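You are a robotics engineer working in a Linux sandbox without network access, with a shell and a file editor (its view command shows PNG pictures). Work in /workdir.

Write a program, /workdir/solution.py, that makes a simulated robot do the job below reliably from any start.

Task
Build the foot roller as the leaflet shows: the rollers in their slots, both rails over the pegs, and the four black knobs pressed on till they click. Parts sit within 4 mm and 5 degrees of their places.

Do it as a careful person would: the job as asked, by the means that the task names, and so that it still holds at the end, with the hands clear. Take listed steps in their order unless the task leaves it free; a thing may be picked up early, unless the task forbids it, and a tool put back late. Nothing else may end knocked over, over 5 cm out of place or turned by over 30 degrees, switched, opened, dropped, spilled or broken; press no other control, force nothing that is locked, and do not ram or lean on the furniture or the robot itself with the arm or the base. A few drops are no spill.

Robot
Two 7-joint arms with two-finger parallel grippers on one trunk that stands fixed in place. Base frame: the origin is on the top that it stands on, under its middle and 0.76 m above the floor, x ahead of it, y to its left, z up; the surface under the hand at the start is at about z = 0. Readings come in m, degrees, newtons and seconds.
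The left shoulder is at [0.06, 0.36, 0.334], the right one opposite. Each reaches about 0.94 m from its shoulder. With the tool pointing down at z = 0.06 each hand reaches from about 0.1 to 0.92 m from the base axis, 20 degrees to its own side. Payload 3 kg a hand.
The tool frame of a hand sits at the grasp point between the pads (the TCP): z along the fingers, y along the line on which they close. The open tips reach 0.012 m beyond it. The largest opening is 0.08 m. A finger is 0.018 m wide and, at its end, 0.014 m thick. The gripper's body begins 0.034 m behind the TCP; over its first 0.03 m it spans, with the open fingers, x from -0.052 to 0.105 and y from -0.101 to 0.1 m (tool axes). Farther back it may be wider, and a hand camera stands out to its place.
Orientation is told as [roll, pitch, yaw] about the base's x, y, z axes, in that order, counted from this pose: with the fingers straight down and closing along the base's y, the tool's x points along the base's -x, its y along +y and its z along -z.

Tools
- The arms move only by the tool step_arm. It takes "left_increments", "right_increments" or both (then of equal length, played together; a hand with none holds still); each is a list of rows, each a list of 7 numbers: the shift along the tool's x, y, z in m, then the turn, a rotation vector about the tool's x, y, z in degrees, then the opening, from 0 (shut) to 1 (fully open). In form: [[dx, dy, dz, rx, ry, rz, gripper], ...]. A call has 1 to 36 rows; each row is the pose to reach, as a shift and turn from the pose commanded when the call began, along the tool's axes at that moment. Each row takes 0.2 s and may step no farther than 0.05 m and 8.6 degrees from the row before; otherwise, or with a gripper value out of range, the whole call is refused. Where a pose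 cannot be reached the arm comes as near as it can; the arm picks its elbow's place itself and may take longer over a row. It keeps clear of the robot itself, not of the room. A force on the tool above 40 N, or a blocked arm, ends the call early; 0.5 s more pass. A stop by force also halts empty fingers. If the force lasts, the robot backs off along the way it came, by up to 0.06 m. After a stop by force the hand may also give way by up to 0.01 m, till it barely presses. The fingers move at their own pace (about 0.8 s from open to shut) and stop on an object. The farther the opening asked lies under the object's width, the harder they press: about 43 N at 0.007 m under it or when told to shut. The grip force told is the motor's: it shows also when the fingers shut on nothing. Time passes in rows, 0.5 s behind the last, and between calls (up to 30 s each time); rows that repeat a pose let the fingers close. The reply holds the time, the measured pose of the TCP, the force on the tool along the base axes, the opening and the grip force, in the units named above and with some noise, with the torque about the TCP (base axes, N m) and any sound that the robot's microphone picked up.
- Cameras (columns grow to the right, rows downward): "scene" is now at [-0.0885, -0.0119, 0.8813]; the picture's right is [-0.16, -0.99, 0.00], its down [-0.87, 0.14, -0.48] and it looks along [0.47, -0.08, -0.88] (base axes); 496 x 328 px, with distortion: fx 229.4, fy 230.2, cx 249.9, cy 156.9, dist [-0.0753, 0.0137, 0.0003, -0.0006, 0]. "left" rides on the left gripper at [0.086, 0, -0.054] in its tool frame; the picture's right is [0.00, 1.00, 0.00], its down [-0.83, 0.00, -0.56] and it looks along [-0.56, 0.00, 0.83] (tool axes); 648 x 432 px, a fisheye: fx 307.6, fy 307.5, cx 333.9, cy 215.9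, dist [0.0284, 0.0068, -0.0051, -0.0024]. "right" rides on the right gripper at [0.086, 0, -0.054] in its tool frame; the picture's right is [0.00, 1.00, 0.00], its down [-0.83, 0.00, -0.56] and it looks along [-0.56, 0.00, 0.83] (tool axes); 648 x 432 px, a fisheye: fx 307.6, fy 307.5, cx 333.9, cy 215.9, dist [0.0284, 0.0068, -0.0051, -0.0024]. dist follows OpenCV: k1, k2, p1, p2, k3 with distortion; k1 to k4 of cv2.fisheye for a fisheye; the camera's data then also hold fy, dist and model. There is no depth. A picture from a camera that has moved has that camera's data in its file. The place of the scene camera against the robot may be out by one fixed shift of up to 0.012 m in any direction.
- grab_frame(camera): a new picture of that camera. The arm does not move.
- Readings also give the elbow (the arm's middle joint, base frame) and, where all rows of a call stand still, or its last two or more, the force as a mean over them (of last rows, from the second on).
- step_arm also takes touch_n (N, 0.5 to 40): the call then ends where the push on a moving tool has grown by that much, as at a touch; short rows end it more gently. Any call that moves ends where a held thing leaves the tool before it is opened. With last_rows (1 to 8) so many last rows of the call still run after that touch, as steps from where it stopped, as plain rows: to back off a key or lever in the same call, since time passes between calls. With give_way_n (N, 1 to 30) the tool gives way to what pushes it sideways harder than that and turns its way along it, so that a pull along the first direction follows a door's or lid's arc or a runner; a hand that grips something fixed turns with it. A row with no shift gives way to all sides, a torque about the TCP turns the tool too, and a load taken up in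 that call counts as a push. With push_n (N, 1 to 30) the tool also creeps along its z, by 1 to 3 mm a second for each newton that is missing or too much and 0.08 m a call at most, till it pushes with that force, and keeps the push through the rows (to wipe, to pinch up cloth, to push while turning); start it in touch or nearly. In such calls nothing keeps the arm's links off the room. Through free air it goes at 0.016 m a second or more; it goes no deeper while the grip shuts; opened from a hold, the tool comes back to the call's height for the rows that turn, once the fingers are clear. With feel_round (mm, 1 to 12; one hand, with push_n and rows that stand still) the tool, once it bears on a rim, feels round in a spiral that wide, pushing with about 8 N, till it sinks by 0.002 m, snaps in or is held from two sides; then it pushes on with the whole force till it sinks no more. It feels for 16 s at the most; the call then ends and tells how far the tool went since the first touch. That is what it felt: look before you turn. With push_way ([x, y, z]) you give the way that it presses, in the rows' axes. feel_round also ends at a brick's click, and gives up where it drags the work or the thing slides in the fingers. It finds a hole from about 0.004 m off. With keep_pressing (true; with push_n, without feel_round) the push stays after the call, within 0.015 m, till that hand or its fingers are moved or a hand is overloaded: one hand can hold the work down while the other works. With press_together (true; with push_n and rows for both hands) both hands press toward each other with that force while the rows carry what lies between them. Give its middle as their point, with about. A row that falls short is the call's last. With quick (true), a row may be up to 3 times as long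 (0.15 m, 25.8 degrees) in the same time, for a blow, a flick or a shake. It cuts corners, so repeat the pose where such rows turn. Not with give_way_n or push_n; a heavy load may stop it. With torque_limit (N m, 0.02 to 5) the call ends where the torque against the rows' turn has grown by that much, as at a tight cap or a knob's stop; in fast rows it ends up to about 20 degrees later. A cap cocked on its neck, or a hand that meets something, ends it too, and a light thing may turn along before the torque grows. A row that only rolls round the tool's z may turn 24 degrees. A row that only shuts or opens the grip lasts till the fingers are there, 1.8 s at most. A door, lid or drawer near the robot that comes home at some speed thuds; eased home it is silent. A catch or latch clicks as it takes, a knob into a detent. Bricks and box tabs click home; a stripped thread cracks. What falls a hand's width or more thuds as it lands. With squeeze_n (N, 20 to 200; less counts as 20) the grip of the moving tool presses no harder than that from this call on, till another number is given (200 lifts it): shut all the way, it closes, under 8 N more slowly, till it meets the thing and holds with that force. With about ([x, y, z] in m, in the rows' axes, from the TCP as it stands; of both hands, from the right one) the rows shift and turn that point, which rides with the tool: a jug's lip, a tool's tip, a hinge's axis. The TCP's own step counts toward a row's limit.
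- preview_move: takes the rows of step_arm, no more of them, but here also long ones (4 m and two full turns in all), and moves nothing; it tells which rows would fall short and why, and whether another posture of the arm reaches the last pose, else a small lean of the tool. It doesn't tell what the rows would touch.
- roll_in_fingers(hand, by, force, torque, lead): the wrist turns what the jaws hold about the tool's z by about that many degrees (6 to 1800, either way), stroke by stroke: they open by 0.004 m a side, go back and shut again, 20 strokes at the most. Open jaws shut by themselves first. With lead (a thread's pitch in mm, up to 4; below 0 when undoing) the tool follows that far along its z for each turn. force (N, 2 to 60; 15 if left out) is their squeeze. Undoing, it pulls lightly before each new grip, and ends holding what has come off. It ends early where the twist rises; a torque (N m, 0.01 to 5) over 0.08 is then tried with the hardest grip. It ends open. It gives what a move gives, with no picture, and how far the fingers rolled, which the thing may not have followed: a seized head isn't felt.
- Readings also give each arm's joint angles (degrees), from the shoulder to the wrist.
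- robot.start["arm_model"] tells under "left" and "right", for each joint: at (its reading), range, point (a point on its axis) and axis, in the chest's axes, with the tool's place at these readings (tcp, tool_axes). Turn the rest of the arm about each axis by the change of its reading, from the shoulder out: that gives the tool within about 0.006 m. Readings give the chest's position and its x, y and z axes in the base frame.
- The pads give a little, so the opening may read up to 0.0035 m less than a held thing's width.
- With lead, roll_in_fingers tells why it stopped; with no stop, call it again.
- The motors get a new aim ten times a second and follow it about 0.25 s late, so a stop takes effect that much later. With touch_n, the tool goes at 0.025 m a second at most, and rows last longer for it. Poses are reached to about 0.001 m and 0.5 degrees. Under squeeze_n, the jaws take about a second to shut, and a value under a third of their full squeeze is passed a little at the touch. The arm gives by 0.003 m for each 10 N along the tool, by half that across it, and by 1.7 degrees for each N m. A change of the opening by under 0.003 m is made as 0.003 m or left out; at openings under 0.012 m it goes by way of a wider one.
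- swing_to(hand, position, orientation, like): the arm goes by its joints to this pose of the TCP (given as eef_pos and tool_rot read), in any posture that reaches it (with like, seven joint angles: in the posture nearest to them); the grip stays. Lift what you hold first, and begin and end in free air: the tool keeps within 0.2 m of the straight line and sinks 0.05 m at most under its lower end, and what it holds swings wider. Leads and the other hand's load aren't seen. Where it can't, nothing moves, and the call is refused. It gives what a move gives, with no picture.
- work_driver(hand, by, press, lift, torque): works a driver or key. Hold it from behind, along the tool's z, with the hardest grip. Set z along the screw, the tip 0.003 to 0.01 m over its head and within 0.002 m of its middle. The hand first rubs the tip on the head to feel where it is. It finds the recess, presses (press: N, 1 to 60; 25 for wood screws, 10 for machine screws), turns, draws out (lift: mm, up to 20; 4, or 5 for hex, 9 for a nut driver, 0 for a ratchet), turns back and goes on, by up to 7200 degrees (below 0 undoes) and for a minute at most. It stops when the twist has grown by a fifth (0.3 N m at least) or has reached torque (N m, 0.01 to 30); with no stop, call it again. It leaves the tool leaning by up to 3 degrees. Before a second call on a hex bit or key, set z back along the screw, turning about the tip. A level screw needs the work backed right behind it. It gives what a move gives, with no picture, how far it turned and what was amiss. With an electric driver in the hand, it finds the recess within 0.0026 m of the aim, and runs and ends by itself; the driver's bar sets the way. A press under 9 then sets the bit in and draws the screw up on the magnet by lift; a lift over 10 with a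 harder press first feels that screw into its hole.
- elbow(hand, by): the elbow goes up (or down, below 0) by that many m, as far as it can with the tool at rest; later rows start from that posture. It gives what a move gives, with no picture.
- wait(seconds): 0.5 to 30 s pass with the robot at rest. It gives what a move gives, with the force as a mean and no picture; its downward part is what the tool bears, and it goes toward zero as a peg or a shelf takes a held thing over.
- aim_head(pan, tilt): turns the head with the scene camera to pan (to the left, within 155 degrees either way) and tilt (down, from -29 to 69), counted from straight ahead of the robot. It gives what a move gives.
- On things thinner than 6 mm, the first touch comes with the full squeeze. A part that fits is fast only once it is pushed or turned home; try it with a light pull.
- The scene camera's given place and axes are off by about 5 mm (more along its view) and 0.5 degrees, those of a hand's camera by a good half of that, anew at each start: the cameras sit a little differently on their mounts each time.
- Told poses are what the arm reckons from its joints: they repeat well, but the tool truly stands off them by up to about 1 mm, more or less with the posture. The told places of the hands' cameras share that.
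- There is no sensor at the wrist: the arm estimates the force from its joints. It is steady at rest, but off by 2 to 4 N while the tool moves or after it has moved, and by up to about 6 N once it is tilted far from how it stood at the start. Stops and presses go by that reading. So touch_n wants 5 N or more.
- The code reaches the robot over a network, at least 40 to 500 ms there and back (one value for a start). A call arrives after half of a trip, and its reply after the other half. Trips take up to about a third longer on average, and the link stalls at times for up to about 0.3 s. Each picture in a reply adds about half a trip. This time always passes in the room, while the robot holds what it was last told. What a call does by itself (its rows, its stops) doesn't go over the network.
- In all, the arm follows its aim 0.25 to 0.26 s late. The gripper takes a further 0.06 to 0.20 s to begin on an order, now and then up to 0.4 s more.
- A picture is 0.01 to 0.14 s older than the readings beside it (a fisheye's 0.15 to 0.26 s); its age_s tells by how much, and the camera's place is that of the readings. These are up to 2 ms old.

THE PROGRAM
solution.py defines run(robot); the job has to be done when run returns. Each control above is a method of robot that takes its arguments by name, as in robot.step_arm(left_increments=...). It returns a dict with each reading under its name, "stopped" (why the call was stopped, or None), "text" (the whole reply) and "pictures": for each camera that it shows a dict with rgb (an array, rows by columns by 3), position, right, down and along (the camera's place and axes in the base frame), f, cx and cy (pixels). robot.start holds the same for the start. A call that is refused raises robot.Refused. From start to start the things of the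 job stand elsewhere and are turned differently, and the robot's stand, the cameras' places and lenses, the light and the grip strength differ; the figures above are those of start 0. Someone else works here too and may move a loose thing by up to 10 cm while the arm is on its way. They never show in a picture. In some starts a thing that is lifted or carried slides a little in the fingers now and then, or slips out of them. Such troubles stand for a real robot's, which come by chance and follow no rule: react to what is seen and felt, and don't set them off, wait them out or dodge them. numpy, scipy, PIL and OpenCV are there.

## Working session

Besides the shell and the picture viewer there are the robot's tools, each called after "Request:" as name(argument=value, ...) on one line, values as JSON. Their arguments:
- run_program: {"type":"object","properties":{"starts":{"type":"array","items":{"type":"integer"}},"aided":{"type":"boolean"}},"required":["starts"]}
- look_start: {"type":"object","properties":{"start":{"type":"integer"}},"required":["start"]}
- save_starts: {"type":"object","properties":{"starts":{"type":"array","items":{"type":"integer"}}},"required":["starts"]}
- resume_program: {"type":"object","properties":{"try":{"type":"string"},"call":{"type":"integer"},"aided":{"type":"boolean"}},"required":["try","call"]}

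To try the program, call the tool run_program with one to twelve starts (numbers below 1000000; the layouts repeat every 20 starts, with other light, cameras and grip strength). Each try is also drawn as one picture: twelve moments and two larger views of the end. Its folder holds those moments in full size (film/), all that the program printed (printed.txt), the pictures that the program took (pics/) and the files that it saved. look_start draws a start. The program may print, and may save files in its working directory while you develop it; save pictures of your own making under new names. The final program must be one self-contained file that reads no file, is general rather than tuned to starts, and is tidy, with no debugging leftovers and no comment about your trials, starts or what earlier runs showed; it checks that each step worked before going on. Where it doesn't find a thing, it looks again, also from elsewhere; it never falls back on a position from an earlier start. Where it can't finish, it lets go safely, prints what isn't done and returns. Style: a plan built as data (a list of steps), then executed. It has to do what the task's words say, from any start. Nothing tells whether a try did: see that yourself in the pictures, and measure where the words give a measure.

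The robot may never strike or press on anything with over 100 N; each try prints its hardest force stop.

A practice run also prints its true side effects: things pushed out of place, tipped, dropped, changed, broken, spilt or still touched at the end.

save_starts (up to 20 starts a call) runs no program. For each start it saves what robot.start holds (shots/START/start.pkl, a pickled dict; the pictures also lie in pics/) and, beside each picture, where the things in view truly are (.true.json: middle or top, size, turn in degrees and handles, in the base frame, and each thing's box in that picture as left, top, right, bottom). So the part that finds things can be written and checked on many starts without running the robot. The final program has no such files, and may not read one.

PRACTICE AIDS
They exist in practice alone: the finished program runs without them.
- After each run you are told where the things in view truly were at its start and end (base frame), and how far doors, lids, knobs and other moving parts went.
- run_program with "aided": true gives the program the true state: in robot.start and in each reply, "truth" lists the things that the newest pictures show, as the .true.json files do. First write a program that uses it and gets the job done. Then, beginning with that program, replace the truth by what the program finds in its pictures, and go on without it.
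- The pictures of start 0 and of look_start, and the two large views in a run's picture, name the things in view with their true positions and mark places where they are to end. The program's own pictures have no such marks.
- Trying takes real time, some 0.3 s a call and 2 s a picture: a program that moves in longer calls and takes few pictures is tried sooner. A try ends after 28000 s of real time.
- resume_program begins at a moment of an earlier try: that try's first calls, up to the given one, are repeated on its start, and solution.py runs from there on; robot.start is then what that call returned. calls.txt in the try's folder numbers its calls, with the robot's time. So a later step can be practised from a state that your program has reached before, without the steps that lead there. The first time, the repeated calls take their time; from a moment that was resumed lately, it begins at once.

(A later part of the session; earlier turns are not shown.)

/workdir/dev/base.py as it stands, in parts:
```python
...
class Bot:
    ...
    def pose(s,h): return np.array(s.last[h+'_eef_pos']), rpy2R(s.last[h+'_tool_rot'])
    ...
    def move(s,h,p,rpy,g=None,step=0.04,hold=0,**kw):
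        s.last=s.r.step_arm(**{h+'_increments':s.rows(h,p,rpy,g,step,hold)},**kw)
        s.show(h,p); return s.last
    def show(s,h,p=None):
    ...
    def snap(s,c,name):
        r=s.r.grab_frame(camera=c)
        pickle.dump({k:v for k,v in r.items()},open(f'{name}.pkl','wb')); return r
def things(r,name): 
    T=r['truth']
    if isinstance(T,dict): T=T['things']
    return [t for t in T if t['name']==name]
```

View /tmp/a.png

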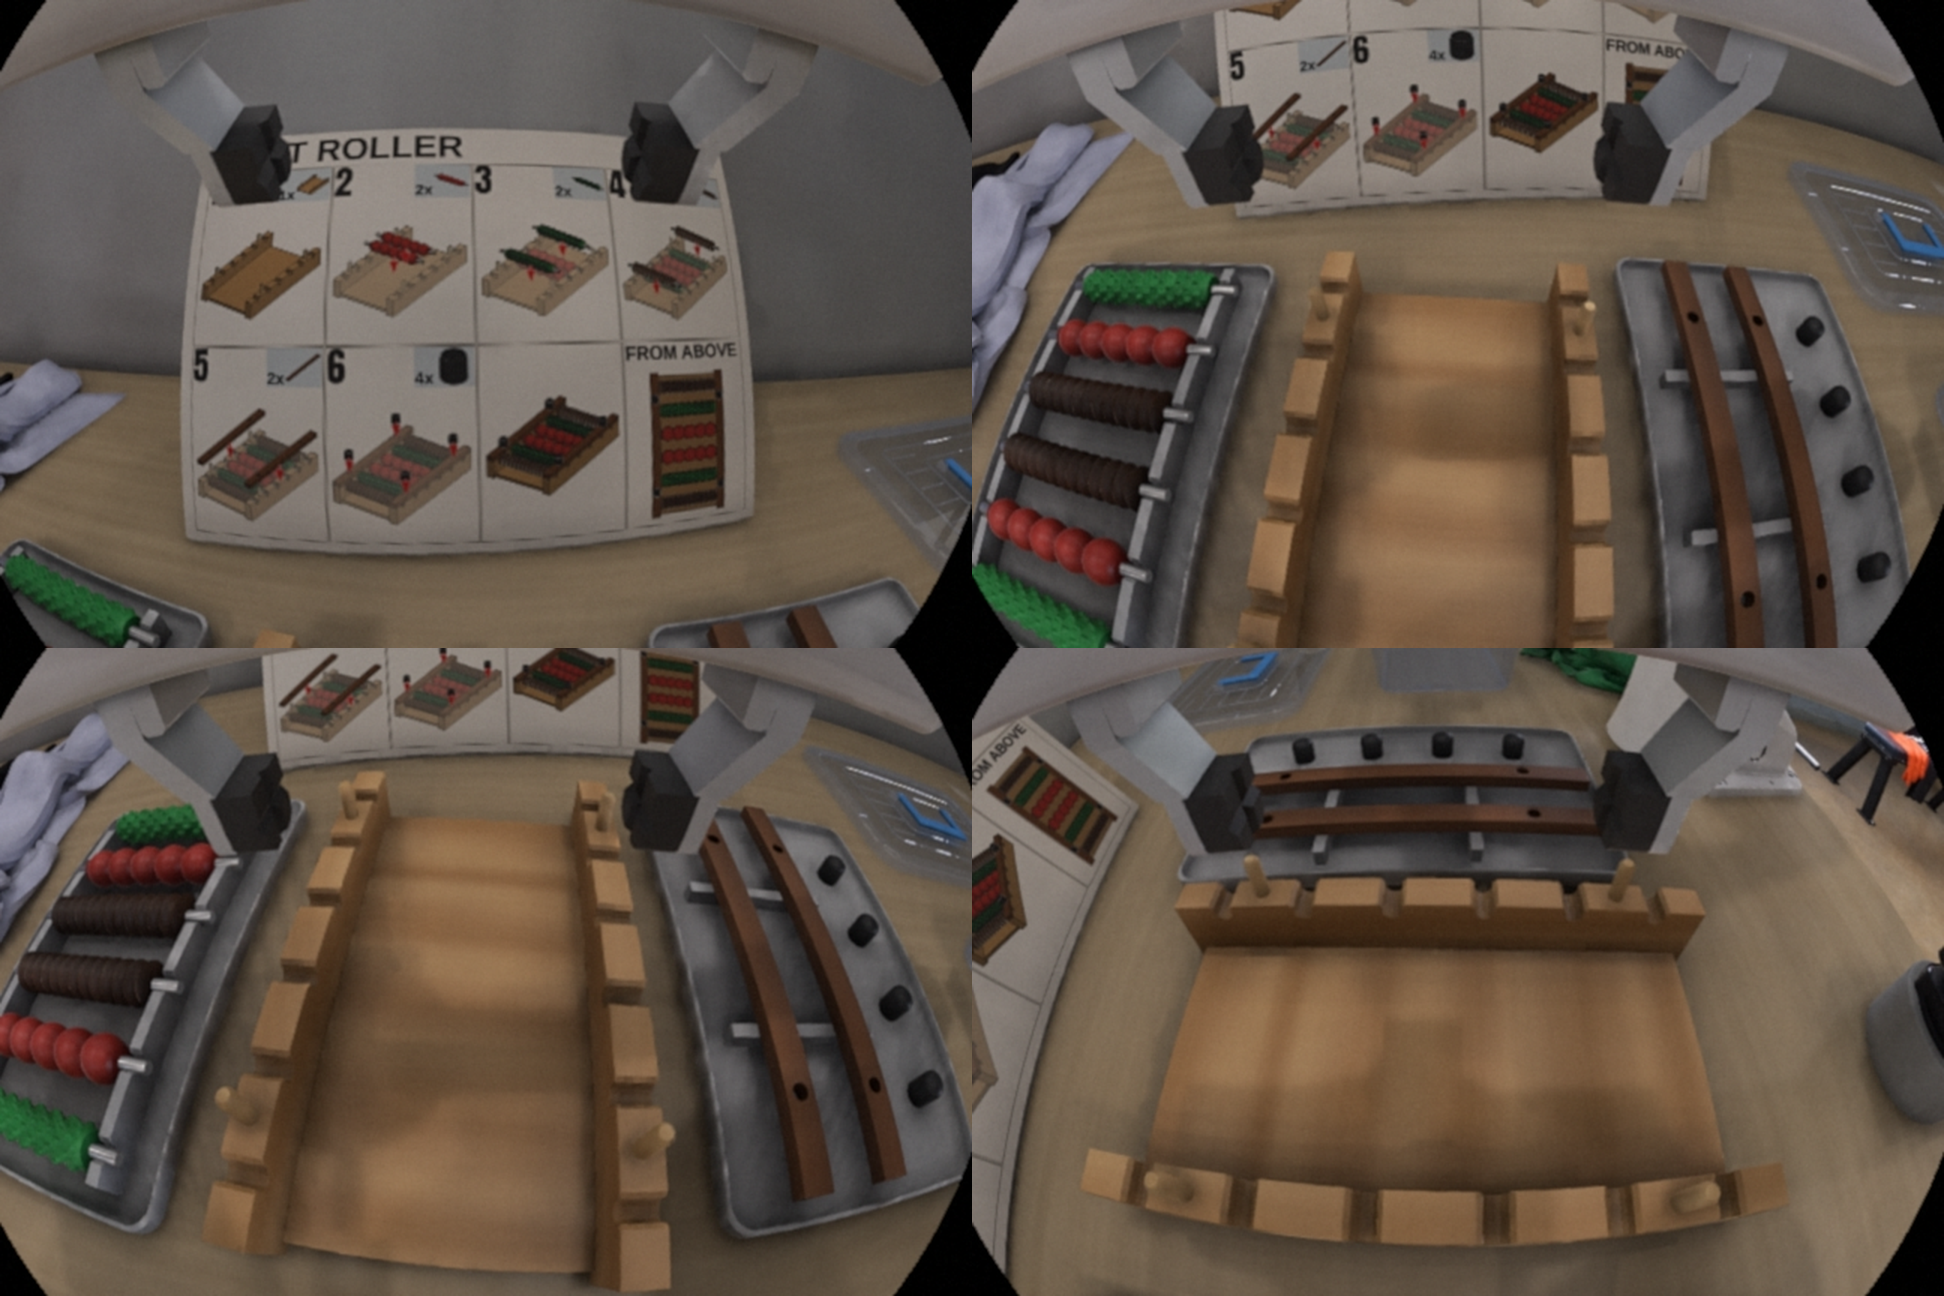

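View /tmp/b.png

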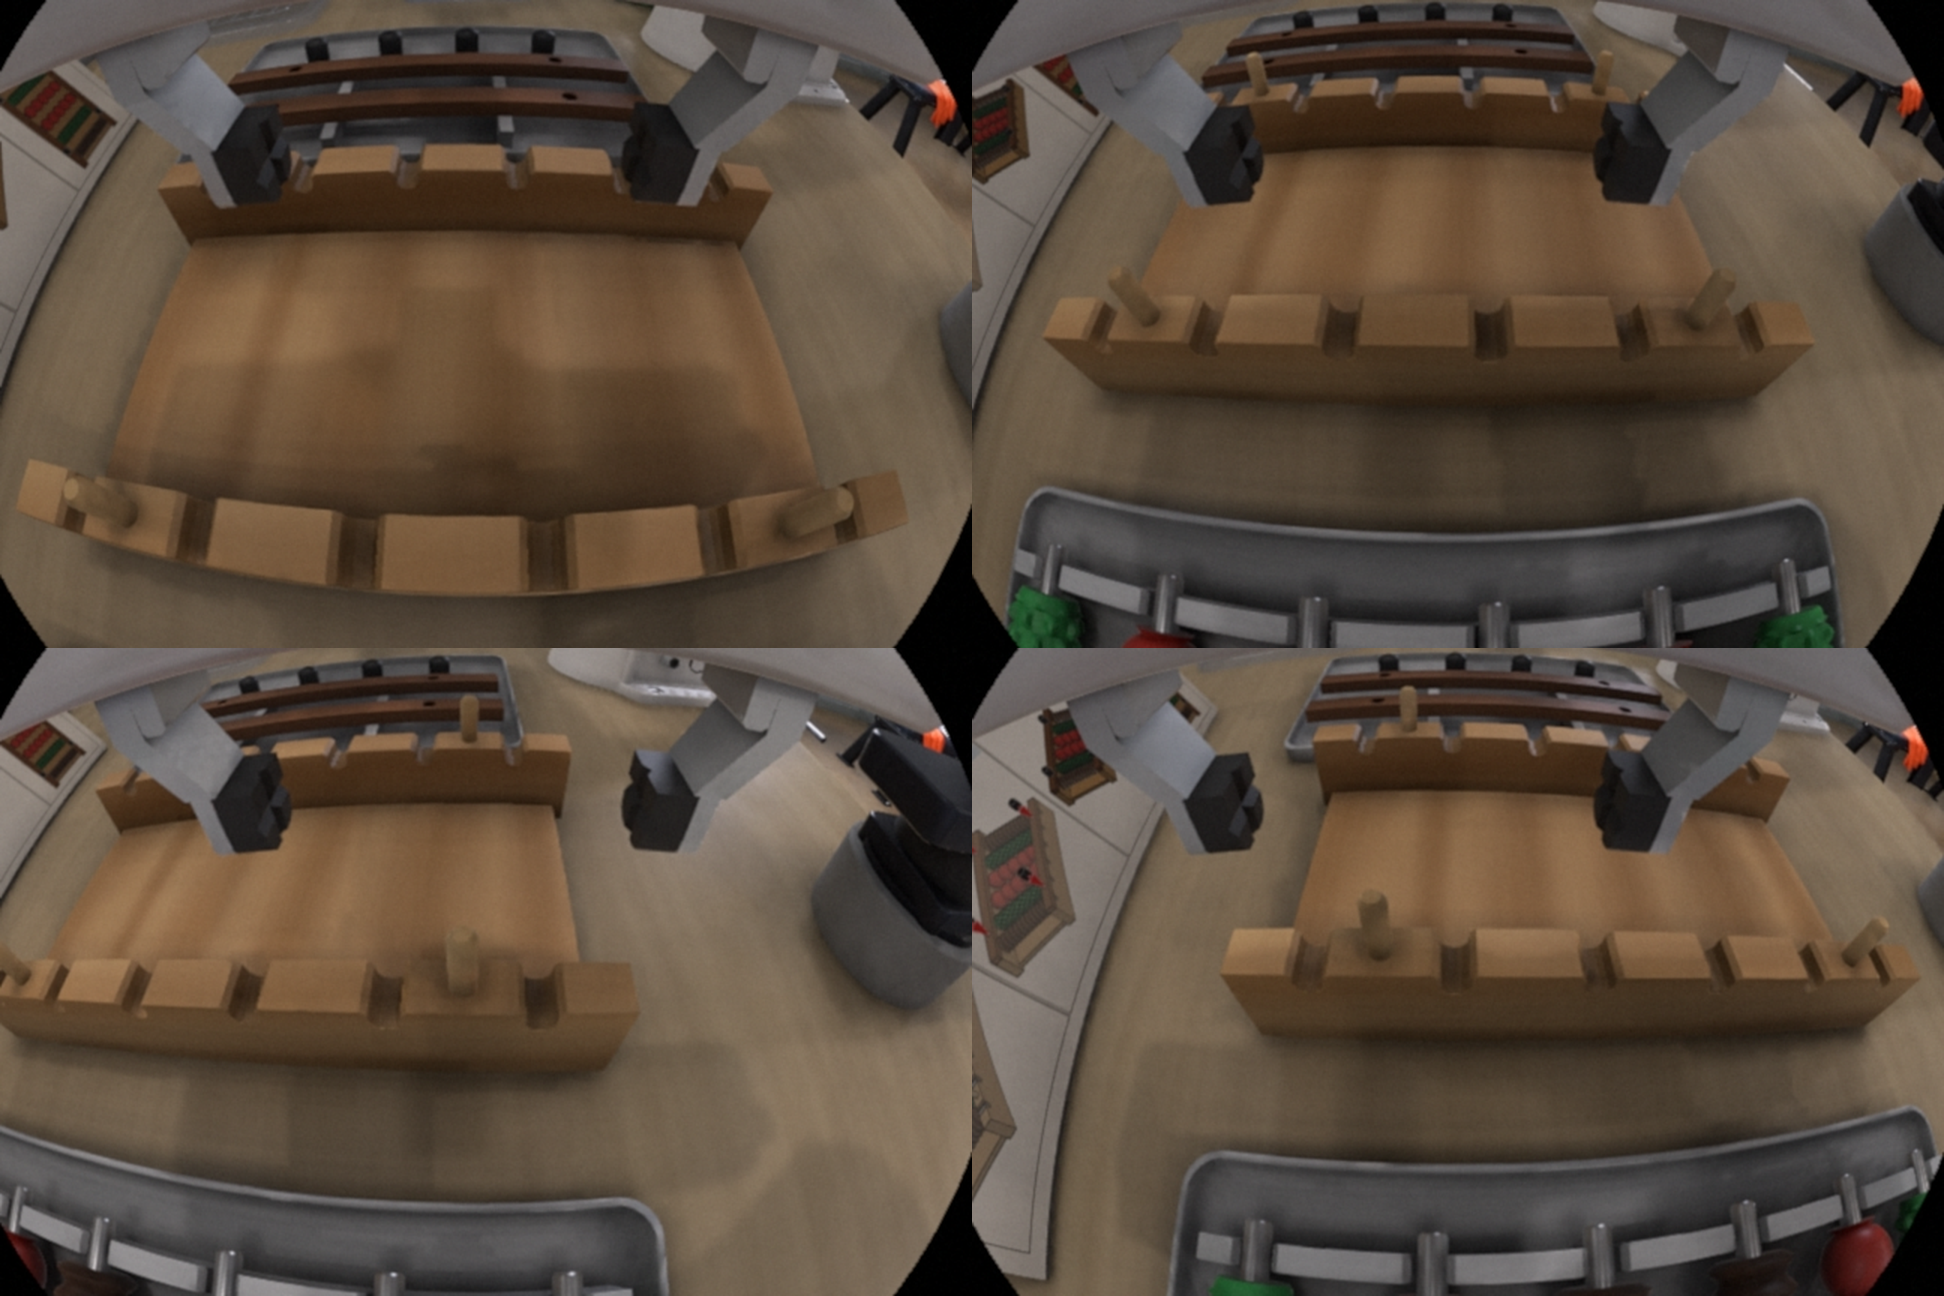

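View /tmp/c.png

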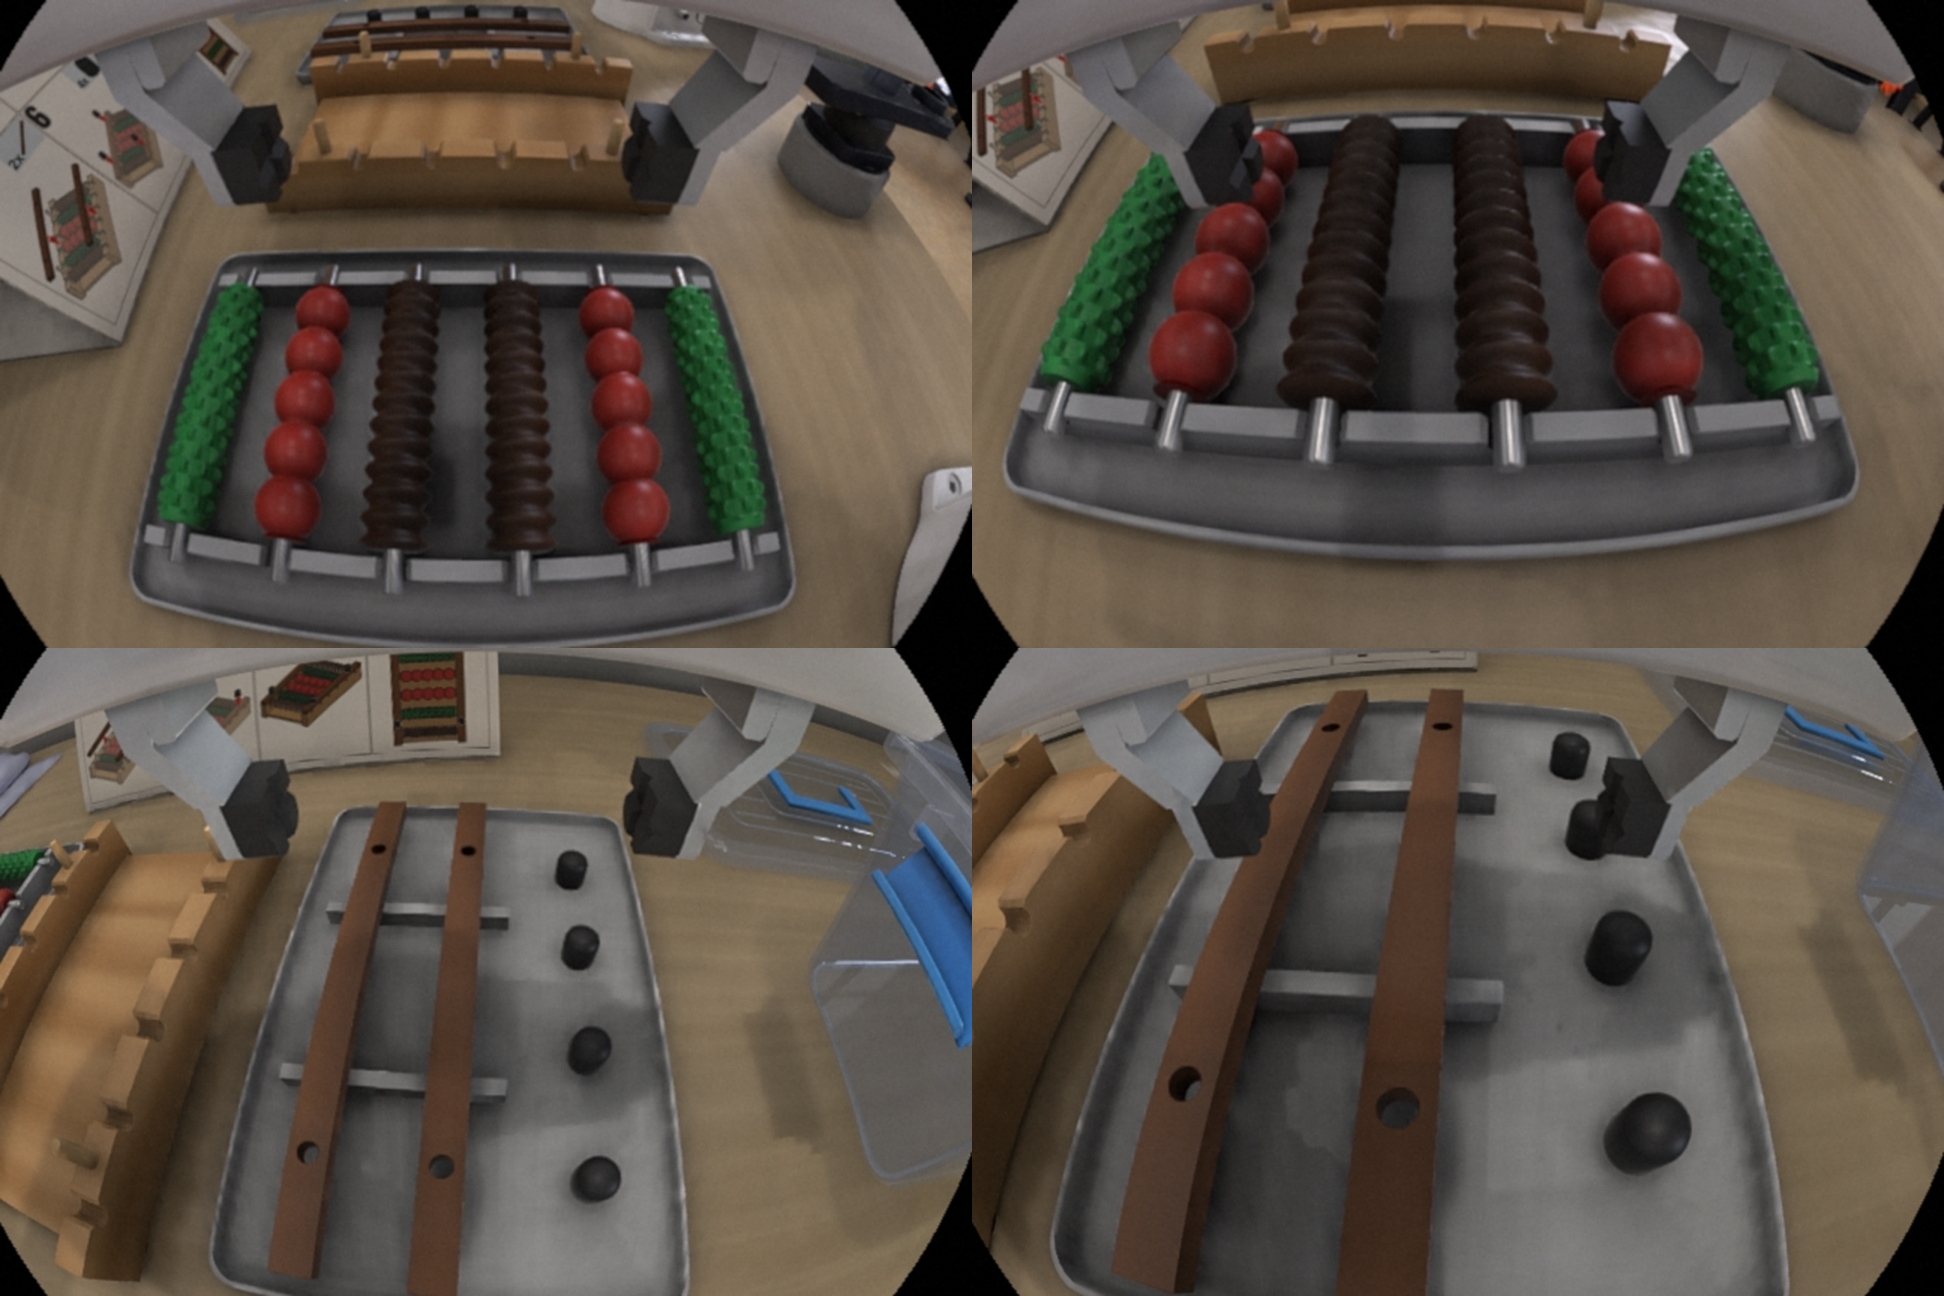

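```bash
cd /workdir; cat > dev/cam.py <<'EOF'
import numpy as np, cv2, pickle
from scipy.spatial.transform import Rotation as Rot
def load(f):
    d=pickle.load(open(f,'rb')); return list(d['pictures'].values())[0]
def proj(pic,P,dR=None,dp=None):
    R=np.array([pic['right'],pic['down'],pic['along']]); c=np.array(pic['position'])
    q=(P-c)@R.T
    if dp is not None: q=q-dp
    if dR is not None: q=q@Rot.from_rotvec(dR).as_matrix()
    k=pic['dist']
    if pic['model']=='fisheye':
        r=np.hypot(q[...,0],q[...,1])+1e-12; th=np.arctan2(r,q[...,2]); t2=th*th
        s=th*(1+t2*(k[0]+t2*(k[1]+t2*(k[2]+t2*k[3]))))/r
        x,y=q[...,0]*s,q[...,1]*s
    else:
        a,b=q[...,0]/q[...,2],q[...,1]/q[...,2]; r2=a*a+b*b; s=1+r2*(k[0]+r2*(k[1]+r2*k[4]))
        x=a*s+2*k[2]*a*b+k[3]*(r2+2*a*a); y=b*s+k[2]*(r2+2*b*b)+2*k[3]*a*b
    return np.stack([pic['f']*x+pic['cx'],pic['fy']*y+pic['cy']],-1)
def ortho(pic,c,yaw,z,hx,hy,res,grid=0.01,**kw):
    u=np.arange(-hx,hx,res); v=np.arange(hy,-hy,-res); U,V=np.meshgrid(u,v)
    a=np.radians(yaw); P=np.stack([c[0]+U*np.cos(a)-V*np.sin(a),c[1]+U*np.sin(a)+V*np.cos(a),U*0+z],-1)
    m=proj(pic,P,**kw).astype(np.float32)
    im=cv2.remap(pic['rgb'],m[...,0],m[...,1],cv2.INTER_CUBIC)
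    im=np.clip(im.astype(float)*1.5,0,255).astype(np.uint8)
    if grid:
        for x in np.arange(-round(hx/grid),round(hx/grid)+1)*grid:
            for y in np.arange(-round(hy/grid),round(hy/grid)+1)*grid:
                cv2.circle(im,(int(round((x+hx)/res)),int(round((hy-y)/res))),2 if (round(x/grid)%5==0 and round(y/grid)%5==0) else 1,(0,255,255),-1)
    return im
def save(f,im): cv2.imwrite(f,im[...,::-1])
EOF
cd dev; python3 -c "
from cam import *
d='../runs/003_start0/'
out=[]
for n in ['f1','f2','f3','f4']:
    p=load(d+n+'.pkl')
    out.append(ortho(p,[0.322,-0.035],-4,0.044,0.16,0.1,0.00033333))
save('/tmp/a.png',np.vstack([np.hstack(out[:2]),np.hstack(out[2:])]))
print(pickle.load(open(d+'f1.pkl','rb'))['taken'],p)
" | cut -c1-1000 | head -5
```

```text
 {'position': array([0.3291, 0.1154, 0.1544]), 'right': array([ 9.976e-01, -7.000e-02, -4.000e-04]), 'down': array([-0.0579, -0.8279,  0.5578]), 'along': array([-0.0393, -0.5564, -0.8299]), 'f': 307.6, 'cx': 333.9, 'cy': 215.9, 'fy': 307.5, 'dist': array([ 0.0284,  0.0068, -0.0051, -0.0024]), 'model': 'fisheye', 'age_s': 0.227, 'rgb': array([[[0, 0, 0],
        [0, 0, 0],
        [1, 2, 1],
        ...,
        [0, 0, 0],
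```

View /tmp/a.png

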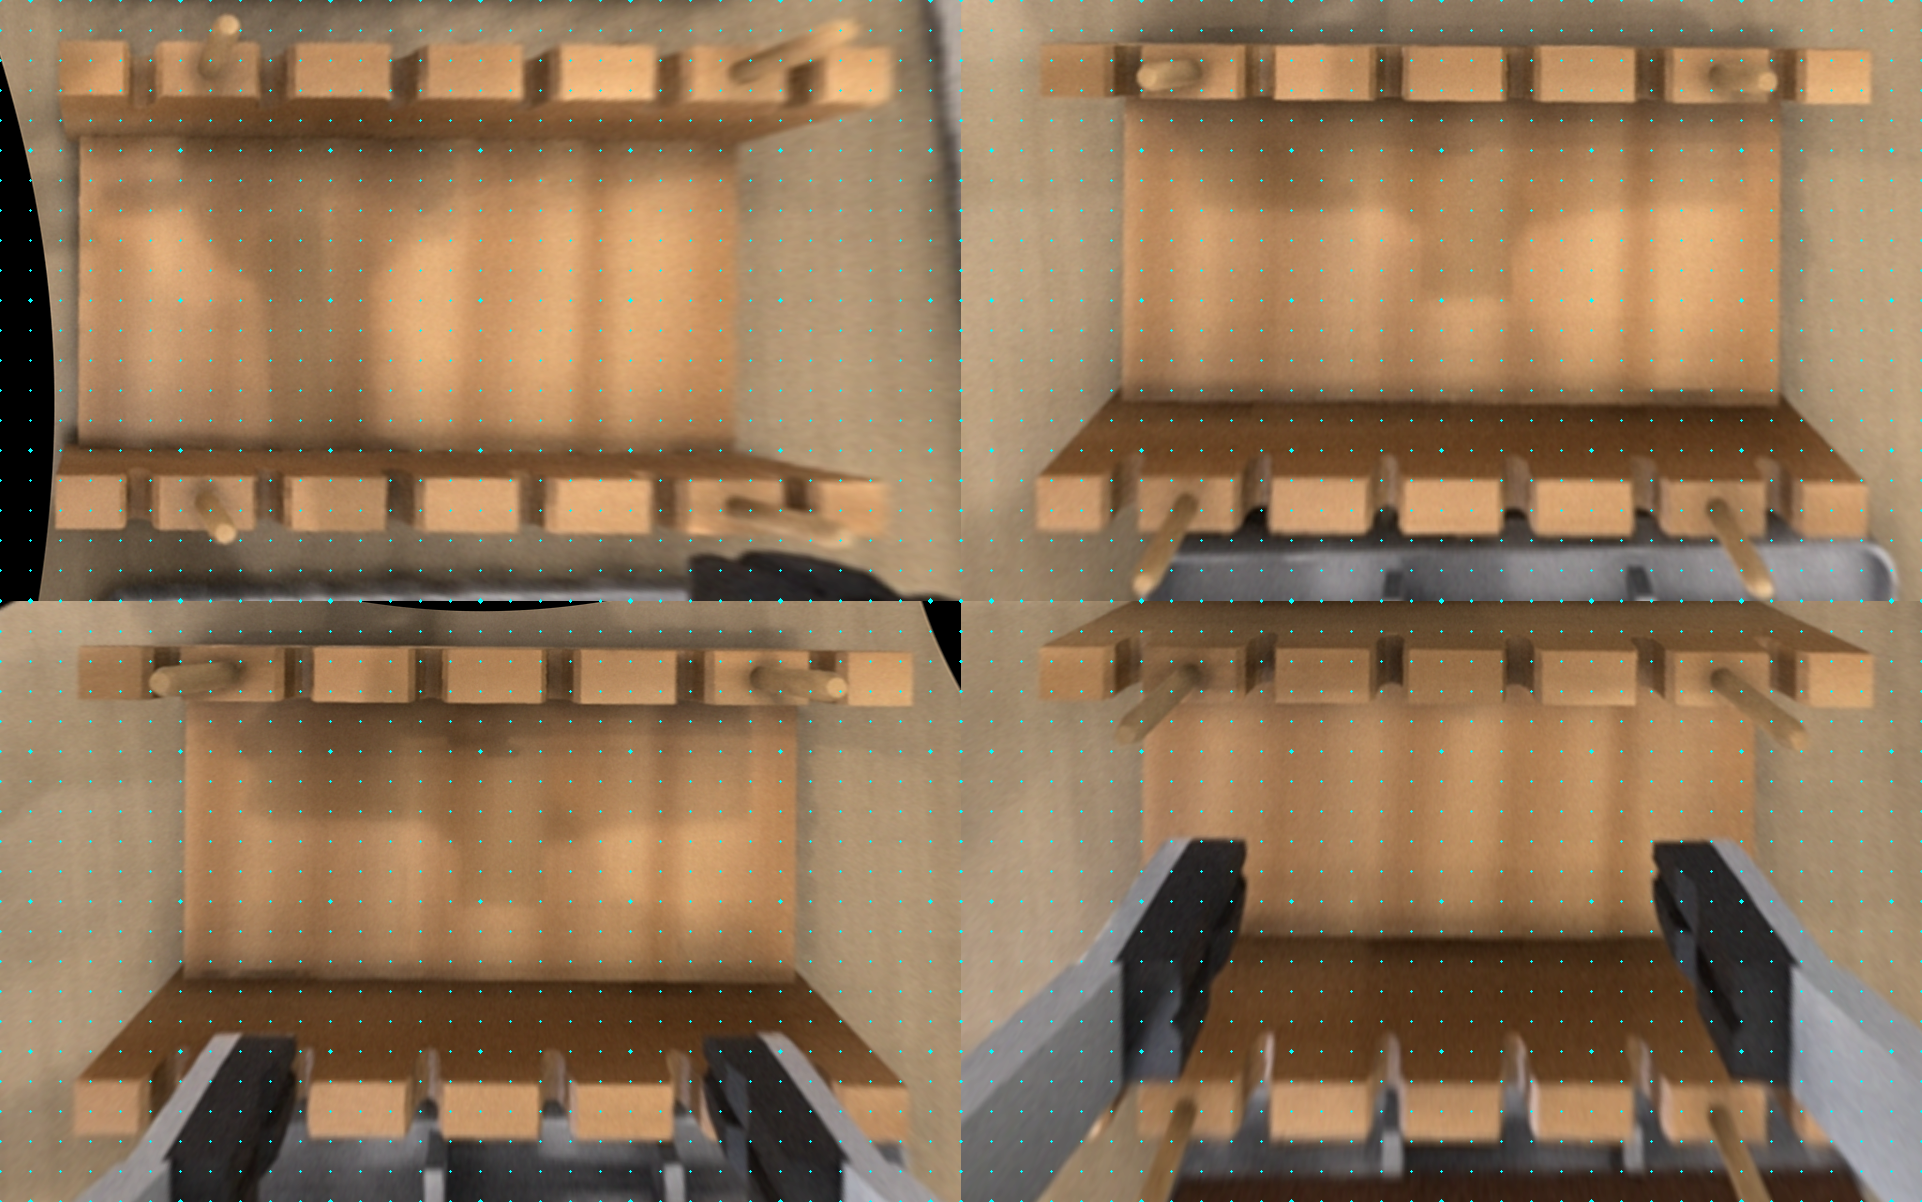

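```bash
cd /workdir; cat dev/base.py > solution.py; cat >> solution.py <<'EOF'
PARK={'left':[0.42,0.52,0.38],'right':[0.42,-0.52,0.38]}
def run(robot):
    b=Bot(robot); S=robot.start
    def snd():
        for l in b.last['text'].split('\n'):
            if not any(l.startswith(k) for k in ('t:','left','right','chest','head')): print('   >>',l)
    for h in ('left','right'):
        p,_=b.pose(h); b.move(h,[p[0],p[1],0.36],[0,0,0]); b.move(h,PARK[h],[0,0,0])
    S=b.snap('scene','s0')
    F=things(S,'foot roller frame')[0]; fc=np.array(F['centre'][:2]); a=F['yaw']+90
    def fr(u,v,z):
        c,s=np.cos(np.radians(a)),np.sin(np.radians(a)); return [fc[0]+u*c-v*s,fc[1]+u*s+v*c,z]
    h='right'
    b.move(h,[0.4,-0.3,0.3],[0,0,0])
    for k,y in enumerate([0,90,180]):
        b.move(h,fr(0,0,0.18),[0,0,a+y],hold=2); b.snap(h,f'calR{k}')
    b.move(h,fr(0,0,0.18),[0,0,a+90])
    plan=[('beaded roller',0,-0.5),('beaded roller',1,0.5),('knobbly roller',0,-1.5),('knobbly roller',1,1.5),('ribbed roller',0,-2.5),('ribbed roller',1,2.5)]
    for k,(name,i,slot) in enumerate(plan):
        T=sorted(things(S,name),key=lambda t:t['centre'][0])[i]; x,y,z=T['centre']; ya=(T['yaw']+90)%180-90+90
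        b.move(h,[x,y,0.12],[0,0,ya],g=0.08,hold=2); b.snap(h,f'ro{k}_hover')
        b.move(h,[x,y,0.06],[0,0,ya],g=0.036,hold=3); b.snap(h,f'ro{k}_pre')
        b.move(h,[x,y,0.025],[0,0,ya],step=0.01,touch_n=10); snd()
        b.move(h,[x,y,0.025],[0,0,ya],g=0.0,hold=3); snd()
        b.move(h,[x,y,0.10],[0,0,ya],hold=1); b.snap(h,f'ro{k}_lift')
        b.move(h,fr(slot*0.0436,0,0.10),[0,0,a+90],hold=1)
        b.move(h,fr(slot*0.0436,0,0.07),[0,0,a+90],hold=1); b.snap(h,f'ro{k}_above')
        b.move(h,fr(slot*0.0436,0,0.055),[0,0,a+90],hold=1)
        b.move(h,fr(slot*0.0436,0,0.036),[0,0,a+90],step=0.004,touch_n=8); snd()
        p,_=b.pose(h)
        b.move(h,p,[0,0,a+90],g=0.033,hold=3); snd()
        b.move(h,fr(slot*0.0436,0,0.12),[0,0,a+90],step=0.02,hold=1); snd()
    b.move(h,fr(0,0,0.18),[0,0,a+90],g=0.08,hold=2); b.snap(h,'rollers_done')
    b.move(h,[0.4,-0.3,0.3],[0,0,0]); b.move(h,PARK[h],[0,0,0])
    h='left'
    b.move(h,[0.4,0.2,0.3],[0,0,0])
    for k,y in enumerate([-180,-90,0]):
        b.move(h,fr(0,0,0.18),[0,0,a+y+(10 if k==0 else 0)],hold=2); b.snap(h,f'calL{k}')
    for k,T in enumerate(sorted(things(S,'keeper rail'),key=lambda t:-t['centre'][1])):
        x,y,z=T['centre']; ya=T['yaw']+90; v=[0.072,-0.072][k]
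        b.move(h,[x,y,0.13],[0,0,ya],g=0.08,hold=2); b.snap(h,f'ra{k}_hover')
        b.move(h,[x,y,0.06],[0,0,ya],g=0.034,hold=3); b.snap(h,f'ra{k}_pre')
        b.move(h,[x,y,0.026],[0,0,ya],step=0.01,touch_n=10); snd()
        b.move(h,[x,y,0.026],[0,0,ya],g=0.0,hold=3); snd()
        b.move(h,[x,y,0.11],[0,0,ya],hold=1); b.snap(h,f'ra{k}_lift')
        b.move(h,fr(0,v+0.025,0.11),[0,0,a],hold=1); b.snap(h,f'ra{k}_side')
        b.move(h,fr(0,v,0.085),[0,0,a],hold=1); b.snap(h,f'ra{k}_above')
        b.move(h,fr(0,v,0.082),[0,0,a],hold=1)
        b.move(h,fr(0,v,0.050),[0,0,a],step=0.004,touch_n=8); snd(); b.snap(h,f'ra{k}_down')
        p,_=b.pose(h)
        b.move(h,p,[0,0,a],g=0.028,hold=3); snd()
        b.move(h,fr(0,v,0.13),[0,0,a],step=0.02,hold=1); snd(); b.snap(h,f'ra{k}_after')
    for k,T in enumerate(sorted(things(S,'press knob'),key=lambda t:t['centre'][0])):
        x,y,z=T['centre']; ya=-90; u,v=[(-1,1),(1,1),(-1,-1),(1,-1)][k]; u*=0.0872; v*=0.072
        b.move(h,[x,y,0.13],[0,0,ya],g=0.08,hold=2); b.snap(h,f'kn{k}_hover')
        b.move(h,[x,y,0.06],[0,0,ya],g=0.036,hold=3); b.snap(h,f'kn{k}_pre')
        b.move(h,[x,y,0.022],[0,0,ya],step=0.01,touch_n=10); snd()
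        b.move(h,[x,y,0.022],[0,0,ya],g=0.0,hold=3); snd()
        b.move(h,[x,y,0.11],[0,0,ya],hold=1); b.snap(h,f'kn{k}_lift')
        b.move(h,fr(u,v,0.11),[0,0,a-90],hold=1); b.snap(h,f'kn{k}_side')
        b.move(h,fr(u,v,0.09),[0,0,a-90],hold=1); b.snap(h,f'kn{k}_above')
        b.move(h,fr(u,v,0.066),[0,0,a-90],step=0.004,touch_n=8); snd()
        b.move(h,fr(u,v,0.062),[0,0,a-90],step=0.002,touch_n=25); snd()
        p,_=b.pose(h)
        b.move(h,p,[0,0,a-90],g=0.03,hold=3); snd()
        b.move(h,fr(u,v,0.12),[0,0,a-90],step=0.02,hold=1); snd(); b.snap(h,f'kn{k}_after')
    b.move(h,fr(0,0,0.18),[0,0,a-90],g=0.08,hold=2); b.snap(h,'all_done')
    b.move(h,PARK[h],[0,0,0])
EOF
sed -i "s/s.show(h,p); return s.last/s.show(h,p); return s.last/; s/pickle.dump({k:v for k,v in r.items()},open(f'{name}.pkl','wb')); return r/pickle.dump({**s.last,**r},open(f'{name}.pkl','wb')); print('SNAP',name); return r/" solution.py dev/base.py
```

```text
(no output)
```

Request:
run_program(starts=[0], aided=true)

```text
start 0: the program ran to its end; ended at 327 s after 221 calls; force stops 1, the hardest at 40 N; side effects: none; picture: runs/004_start0/film.png
truly, at the start (base frame, m): foot roller frame middle [0.322, -0.035, 0.034], turned -94.0 degrees; ribbed roller middle [0.316, 0.194, 0.021], turned -4.0 degrees; knobbly roller middle [0.223, 0.201, 0.021], turned -4.0 degrees; beaded roller middle [0.27, 0.197, 0.021], turned -4.0 degrees; beaded roller middle [0.41, 0.187, 0.021], turned -4.0 degrees; knobbly roller middle [0.459, 0.183, 0.021], turned 176.0 degrees; ribbed roller middle [0.365, 0.19, 0.021], turned 176.0 degrees; keeper rail middle [0.338, -0.197, 0.021], turned -93.0 degrees; keeper rail middle [0.335, -0.251, 0.021], turned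 -93.0 degrees; press knob middle [0.242, -0.309, 0.014], turned -93.0 degrees; press knob middle [0.302, -0.313, 0.014], turned -93.0 degrees; press knob middle [0.361, -0.316, 0.014], turned -93.0 degrees; press knob middle [0.421, -0.319, 0.014], turned -93.0 degrees; table box left latch middle [0.287, -0.427, 0.119], turned to 148.0 degrees (shut 0.0, open 150.0); foot roller leaflet middle [0.657, -0.065, 0.133], turned -86.0 degrees; right foot roller parts tray middle [0.335, -0.254, 0.008], turned -93.0 degrees
truly, at the end (base frame, m): foot roller frame middle [0.322, -0.034, 0.034], turned -94.0 degrees; ribbed roller middle [0.213, -0.027, 0.038], turned -4.0 degrees; knobbly roller middle [0.257, -0.03, 0.038], turned -4.0 degrees; beaded roller middle [0.301, -0.034, 0.038], turned -4.0 degrees; beaded roller middle [0.343, -0.036, 0.038], turned -4.0 degrees; knobbly roller middle [0.388, -0.037, 0.038], turned 176.0 degrees; ribbed roller middle [0.431, -0.041, 0.038], turned 176.0 degrees; keeper rail middle [0.328, 0.038, 0.049], turned -94.0 degrees; keeper rail middle [0.316, -0.106, 0.049], turned -94.0 degrees; press knob middle [0.241, -0.309, 0.014], turned -93.0 degrees; press knob middle [0.415, 0.031, 0.065], turned -97.0 degrees; press knob middle [0.229, -0.099, 0.065], turned -98.0 degrees; press knob middle [0.405, -0.112, 0.065], turned -98.0 degrees; table box left latch middle [0.287, -0.427, 0.119], turned to 148.0 degrees (shut 0.0, open 150.0); storage box middle [0.29, -0.6, 0.08], turned -89.0 degrees; tee shirt middle [0.486, 0.46, 0.022], its own corners (two of the hem, then the upper outer ends) [[0.741, 0.346, 0.003], [0.741, 0.508, 0.009], [0.396, 0.555, 0.035], [0.385, 0.353, 0.046]], the middle of its top edge [0.266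, 0.464, 0.008], 34% lying open
truly, parts that move: table box left latch turns from 0 (shut) to 150 (open) degrees: 148 at the start, 148 to 148 on the way, 148 at the end; table box right latch turns from 0 (shut) to 150 (open) degrees: 148 at the start, 148 to 148 on the way, 148 at the end; table box carry handle turns from 0 (shut) to 92 (open) degrees: -0 at the start, -0 to -0 on the way, -0 at the end
0.4031, -0.1136, 0.1092] [0.0, 0.2, -93.9] F [-1.8, 0.2, 0.9] T [0.06, -0.29, 0.19] op 0.018 42.8 J [-10.1, 61.0, 71.4, 114.3, -68.6, 63.1, 0.3] stop None []
SNAP kn3_side
left t 312.0 want [ 0.404  -0.1129  0.09  ] got [0.4035, -0.1125, 0.0901] [0.0, -0.3, -93.9] F [-2.4, 0.9, 1.1] T [-0.19, -0.26, 0.09] op 0.018 43.0 J [-9.5, 62.0, 69.2, 114.4, -70.3, 61.0, 0.8] stop None []
SNAP kn3_above
left t 314.1 want [ 0.404  -0.1129  0.066 ] got [0.4047, -0.1124, 0.0827] [0.0, -0.3, -93.8] F [-1.7, 2.0, 0.6] T [-0.23, -0.22, -0.03] op 0.018 43.1 J [-8.9, 62.4, 68.2, 114.1, -70.7, 60.4, 0.8] stop stopped in row 4 (left hand): the force on the tool changed by as much as was asked; the commanded pose now lies on the row's line, as far along as the tool got []
   >> stops so far: 1, the hardest at 40 N
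   >> stopped in row 4 (left hand): the force on the tool changed by as much as was asked; the commanded pose now lies on the row's line, as far along as the tool got
left t 317.3 want [ 0.404  -0.1129  0.062 ] got [0.4046, -0.1124, 0.072] [0.3, -0.1, -94.3] F [-1.5, 3.3, 1.5] T [-0.18, -0.29, 0.13] op 0.018 42.3 J [-7.9, 62.6, 66.7, 113.8, -71.5, 59.5, 0.9] stop stopped in row 11 (left hand): the force on the tool changed by as much as was asked; the commanded pose now lies on the row's line, as far along as the tool got []
   >> heard: snap
   >> stops so far: 1, the hardest at 40 N
   >> stopped in row 11 (left hand): the force on the tool changed by as much as was asked; the commanded pose now lies on the row's line, as far along as the tool got
left t 318.9 want [ 0.4046 -0.1124  0.072 ] got [0.4038, -0.113, 0.0716] [-0.3, 0.4, -93.8] F [-2.0, 0.7, 0.7] T [-0.13, -0.12, 0.17] op 0.0299 0.0 J [-7.5, 62.7, 66.6, 113.3, -70.6, 60.1, 0.9] stop None []
   >> stops so far: 1, the hardest at 40 N
left t 320.5 want [ 0.404  -0.1129  0.12  ] got [0.4034, -0.113, 0.1202] [0.2, -0.1, -93.8] F [-1.2, 1.8, 0.7] T [-0.1, -0.1, 0.08] op 0.0299 0.0 J [-10.7, 59.4, 72.0, 114.9, -67.0, 62.7, -0.2] stop None []
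   >> stops so far: 1, the hardest at 40 N
SNAP kn3_after
left t 322.9 want [ 0.322 -0.035  0.18 ] got [0.323, -0.0343, 0.1798] [-0.1, -0.1, -94.1] F [-2.0, -0.1, 0.6] T [-0.01, -0.18, 0.08] op 0.0798 0.1 J [-31.3, 51.8, 89.1, 136.8, -62.0, 62.6, 4.1] stop None []
SNAP all_done
left t 327.2 want [0.42 0.52 0.38] got [0.4212, 0.5196, 0.3806] [-0.4, 0.0, -0.3] F [-1.2, 0.2, 0.4] T [-0.12, -0.3, -0.03] op 0.0798 0.1 J [-122.0, 70.0, 124.4, 135.1, -51.1, 97.5, 21.8] stop None []
```

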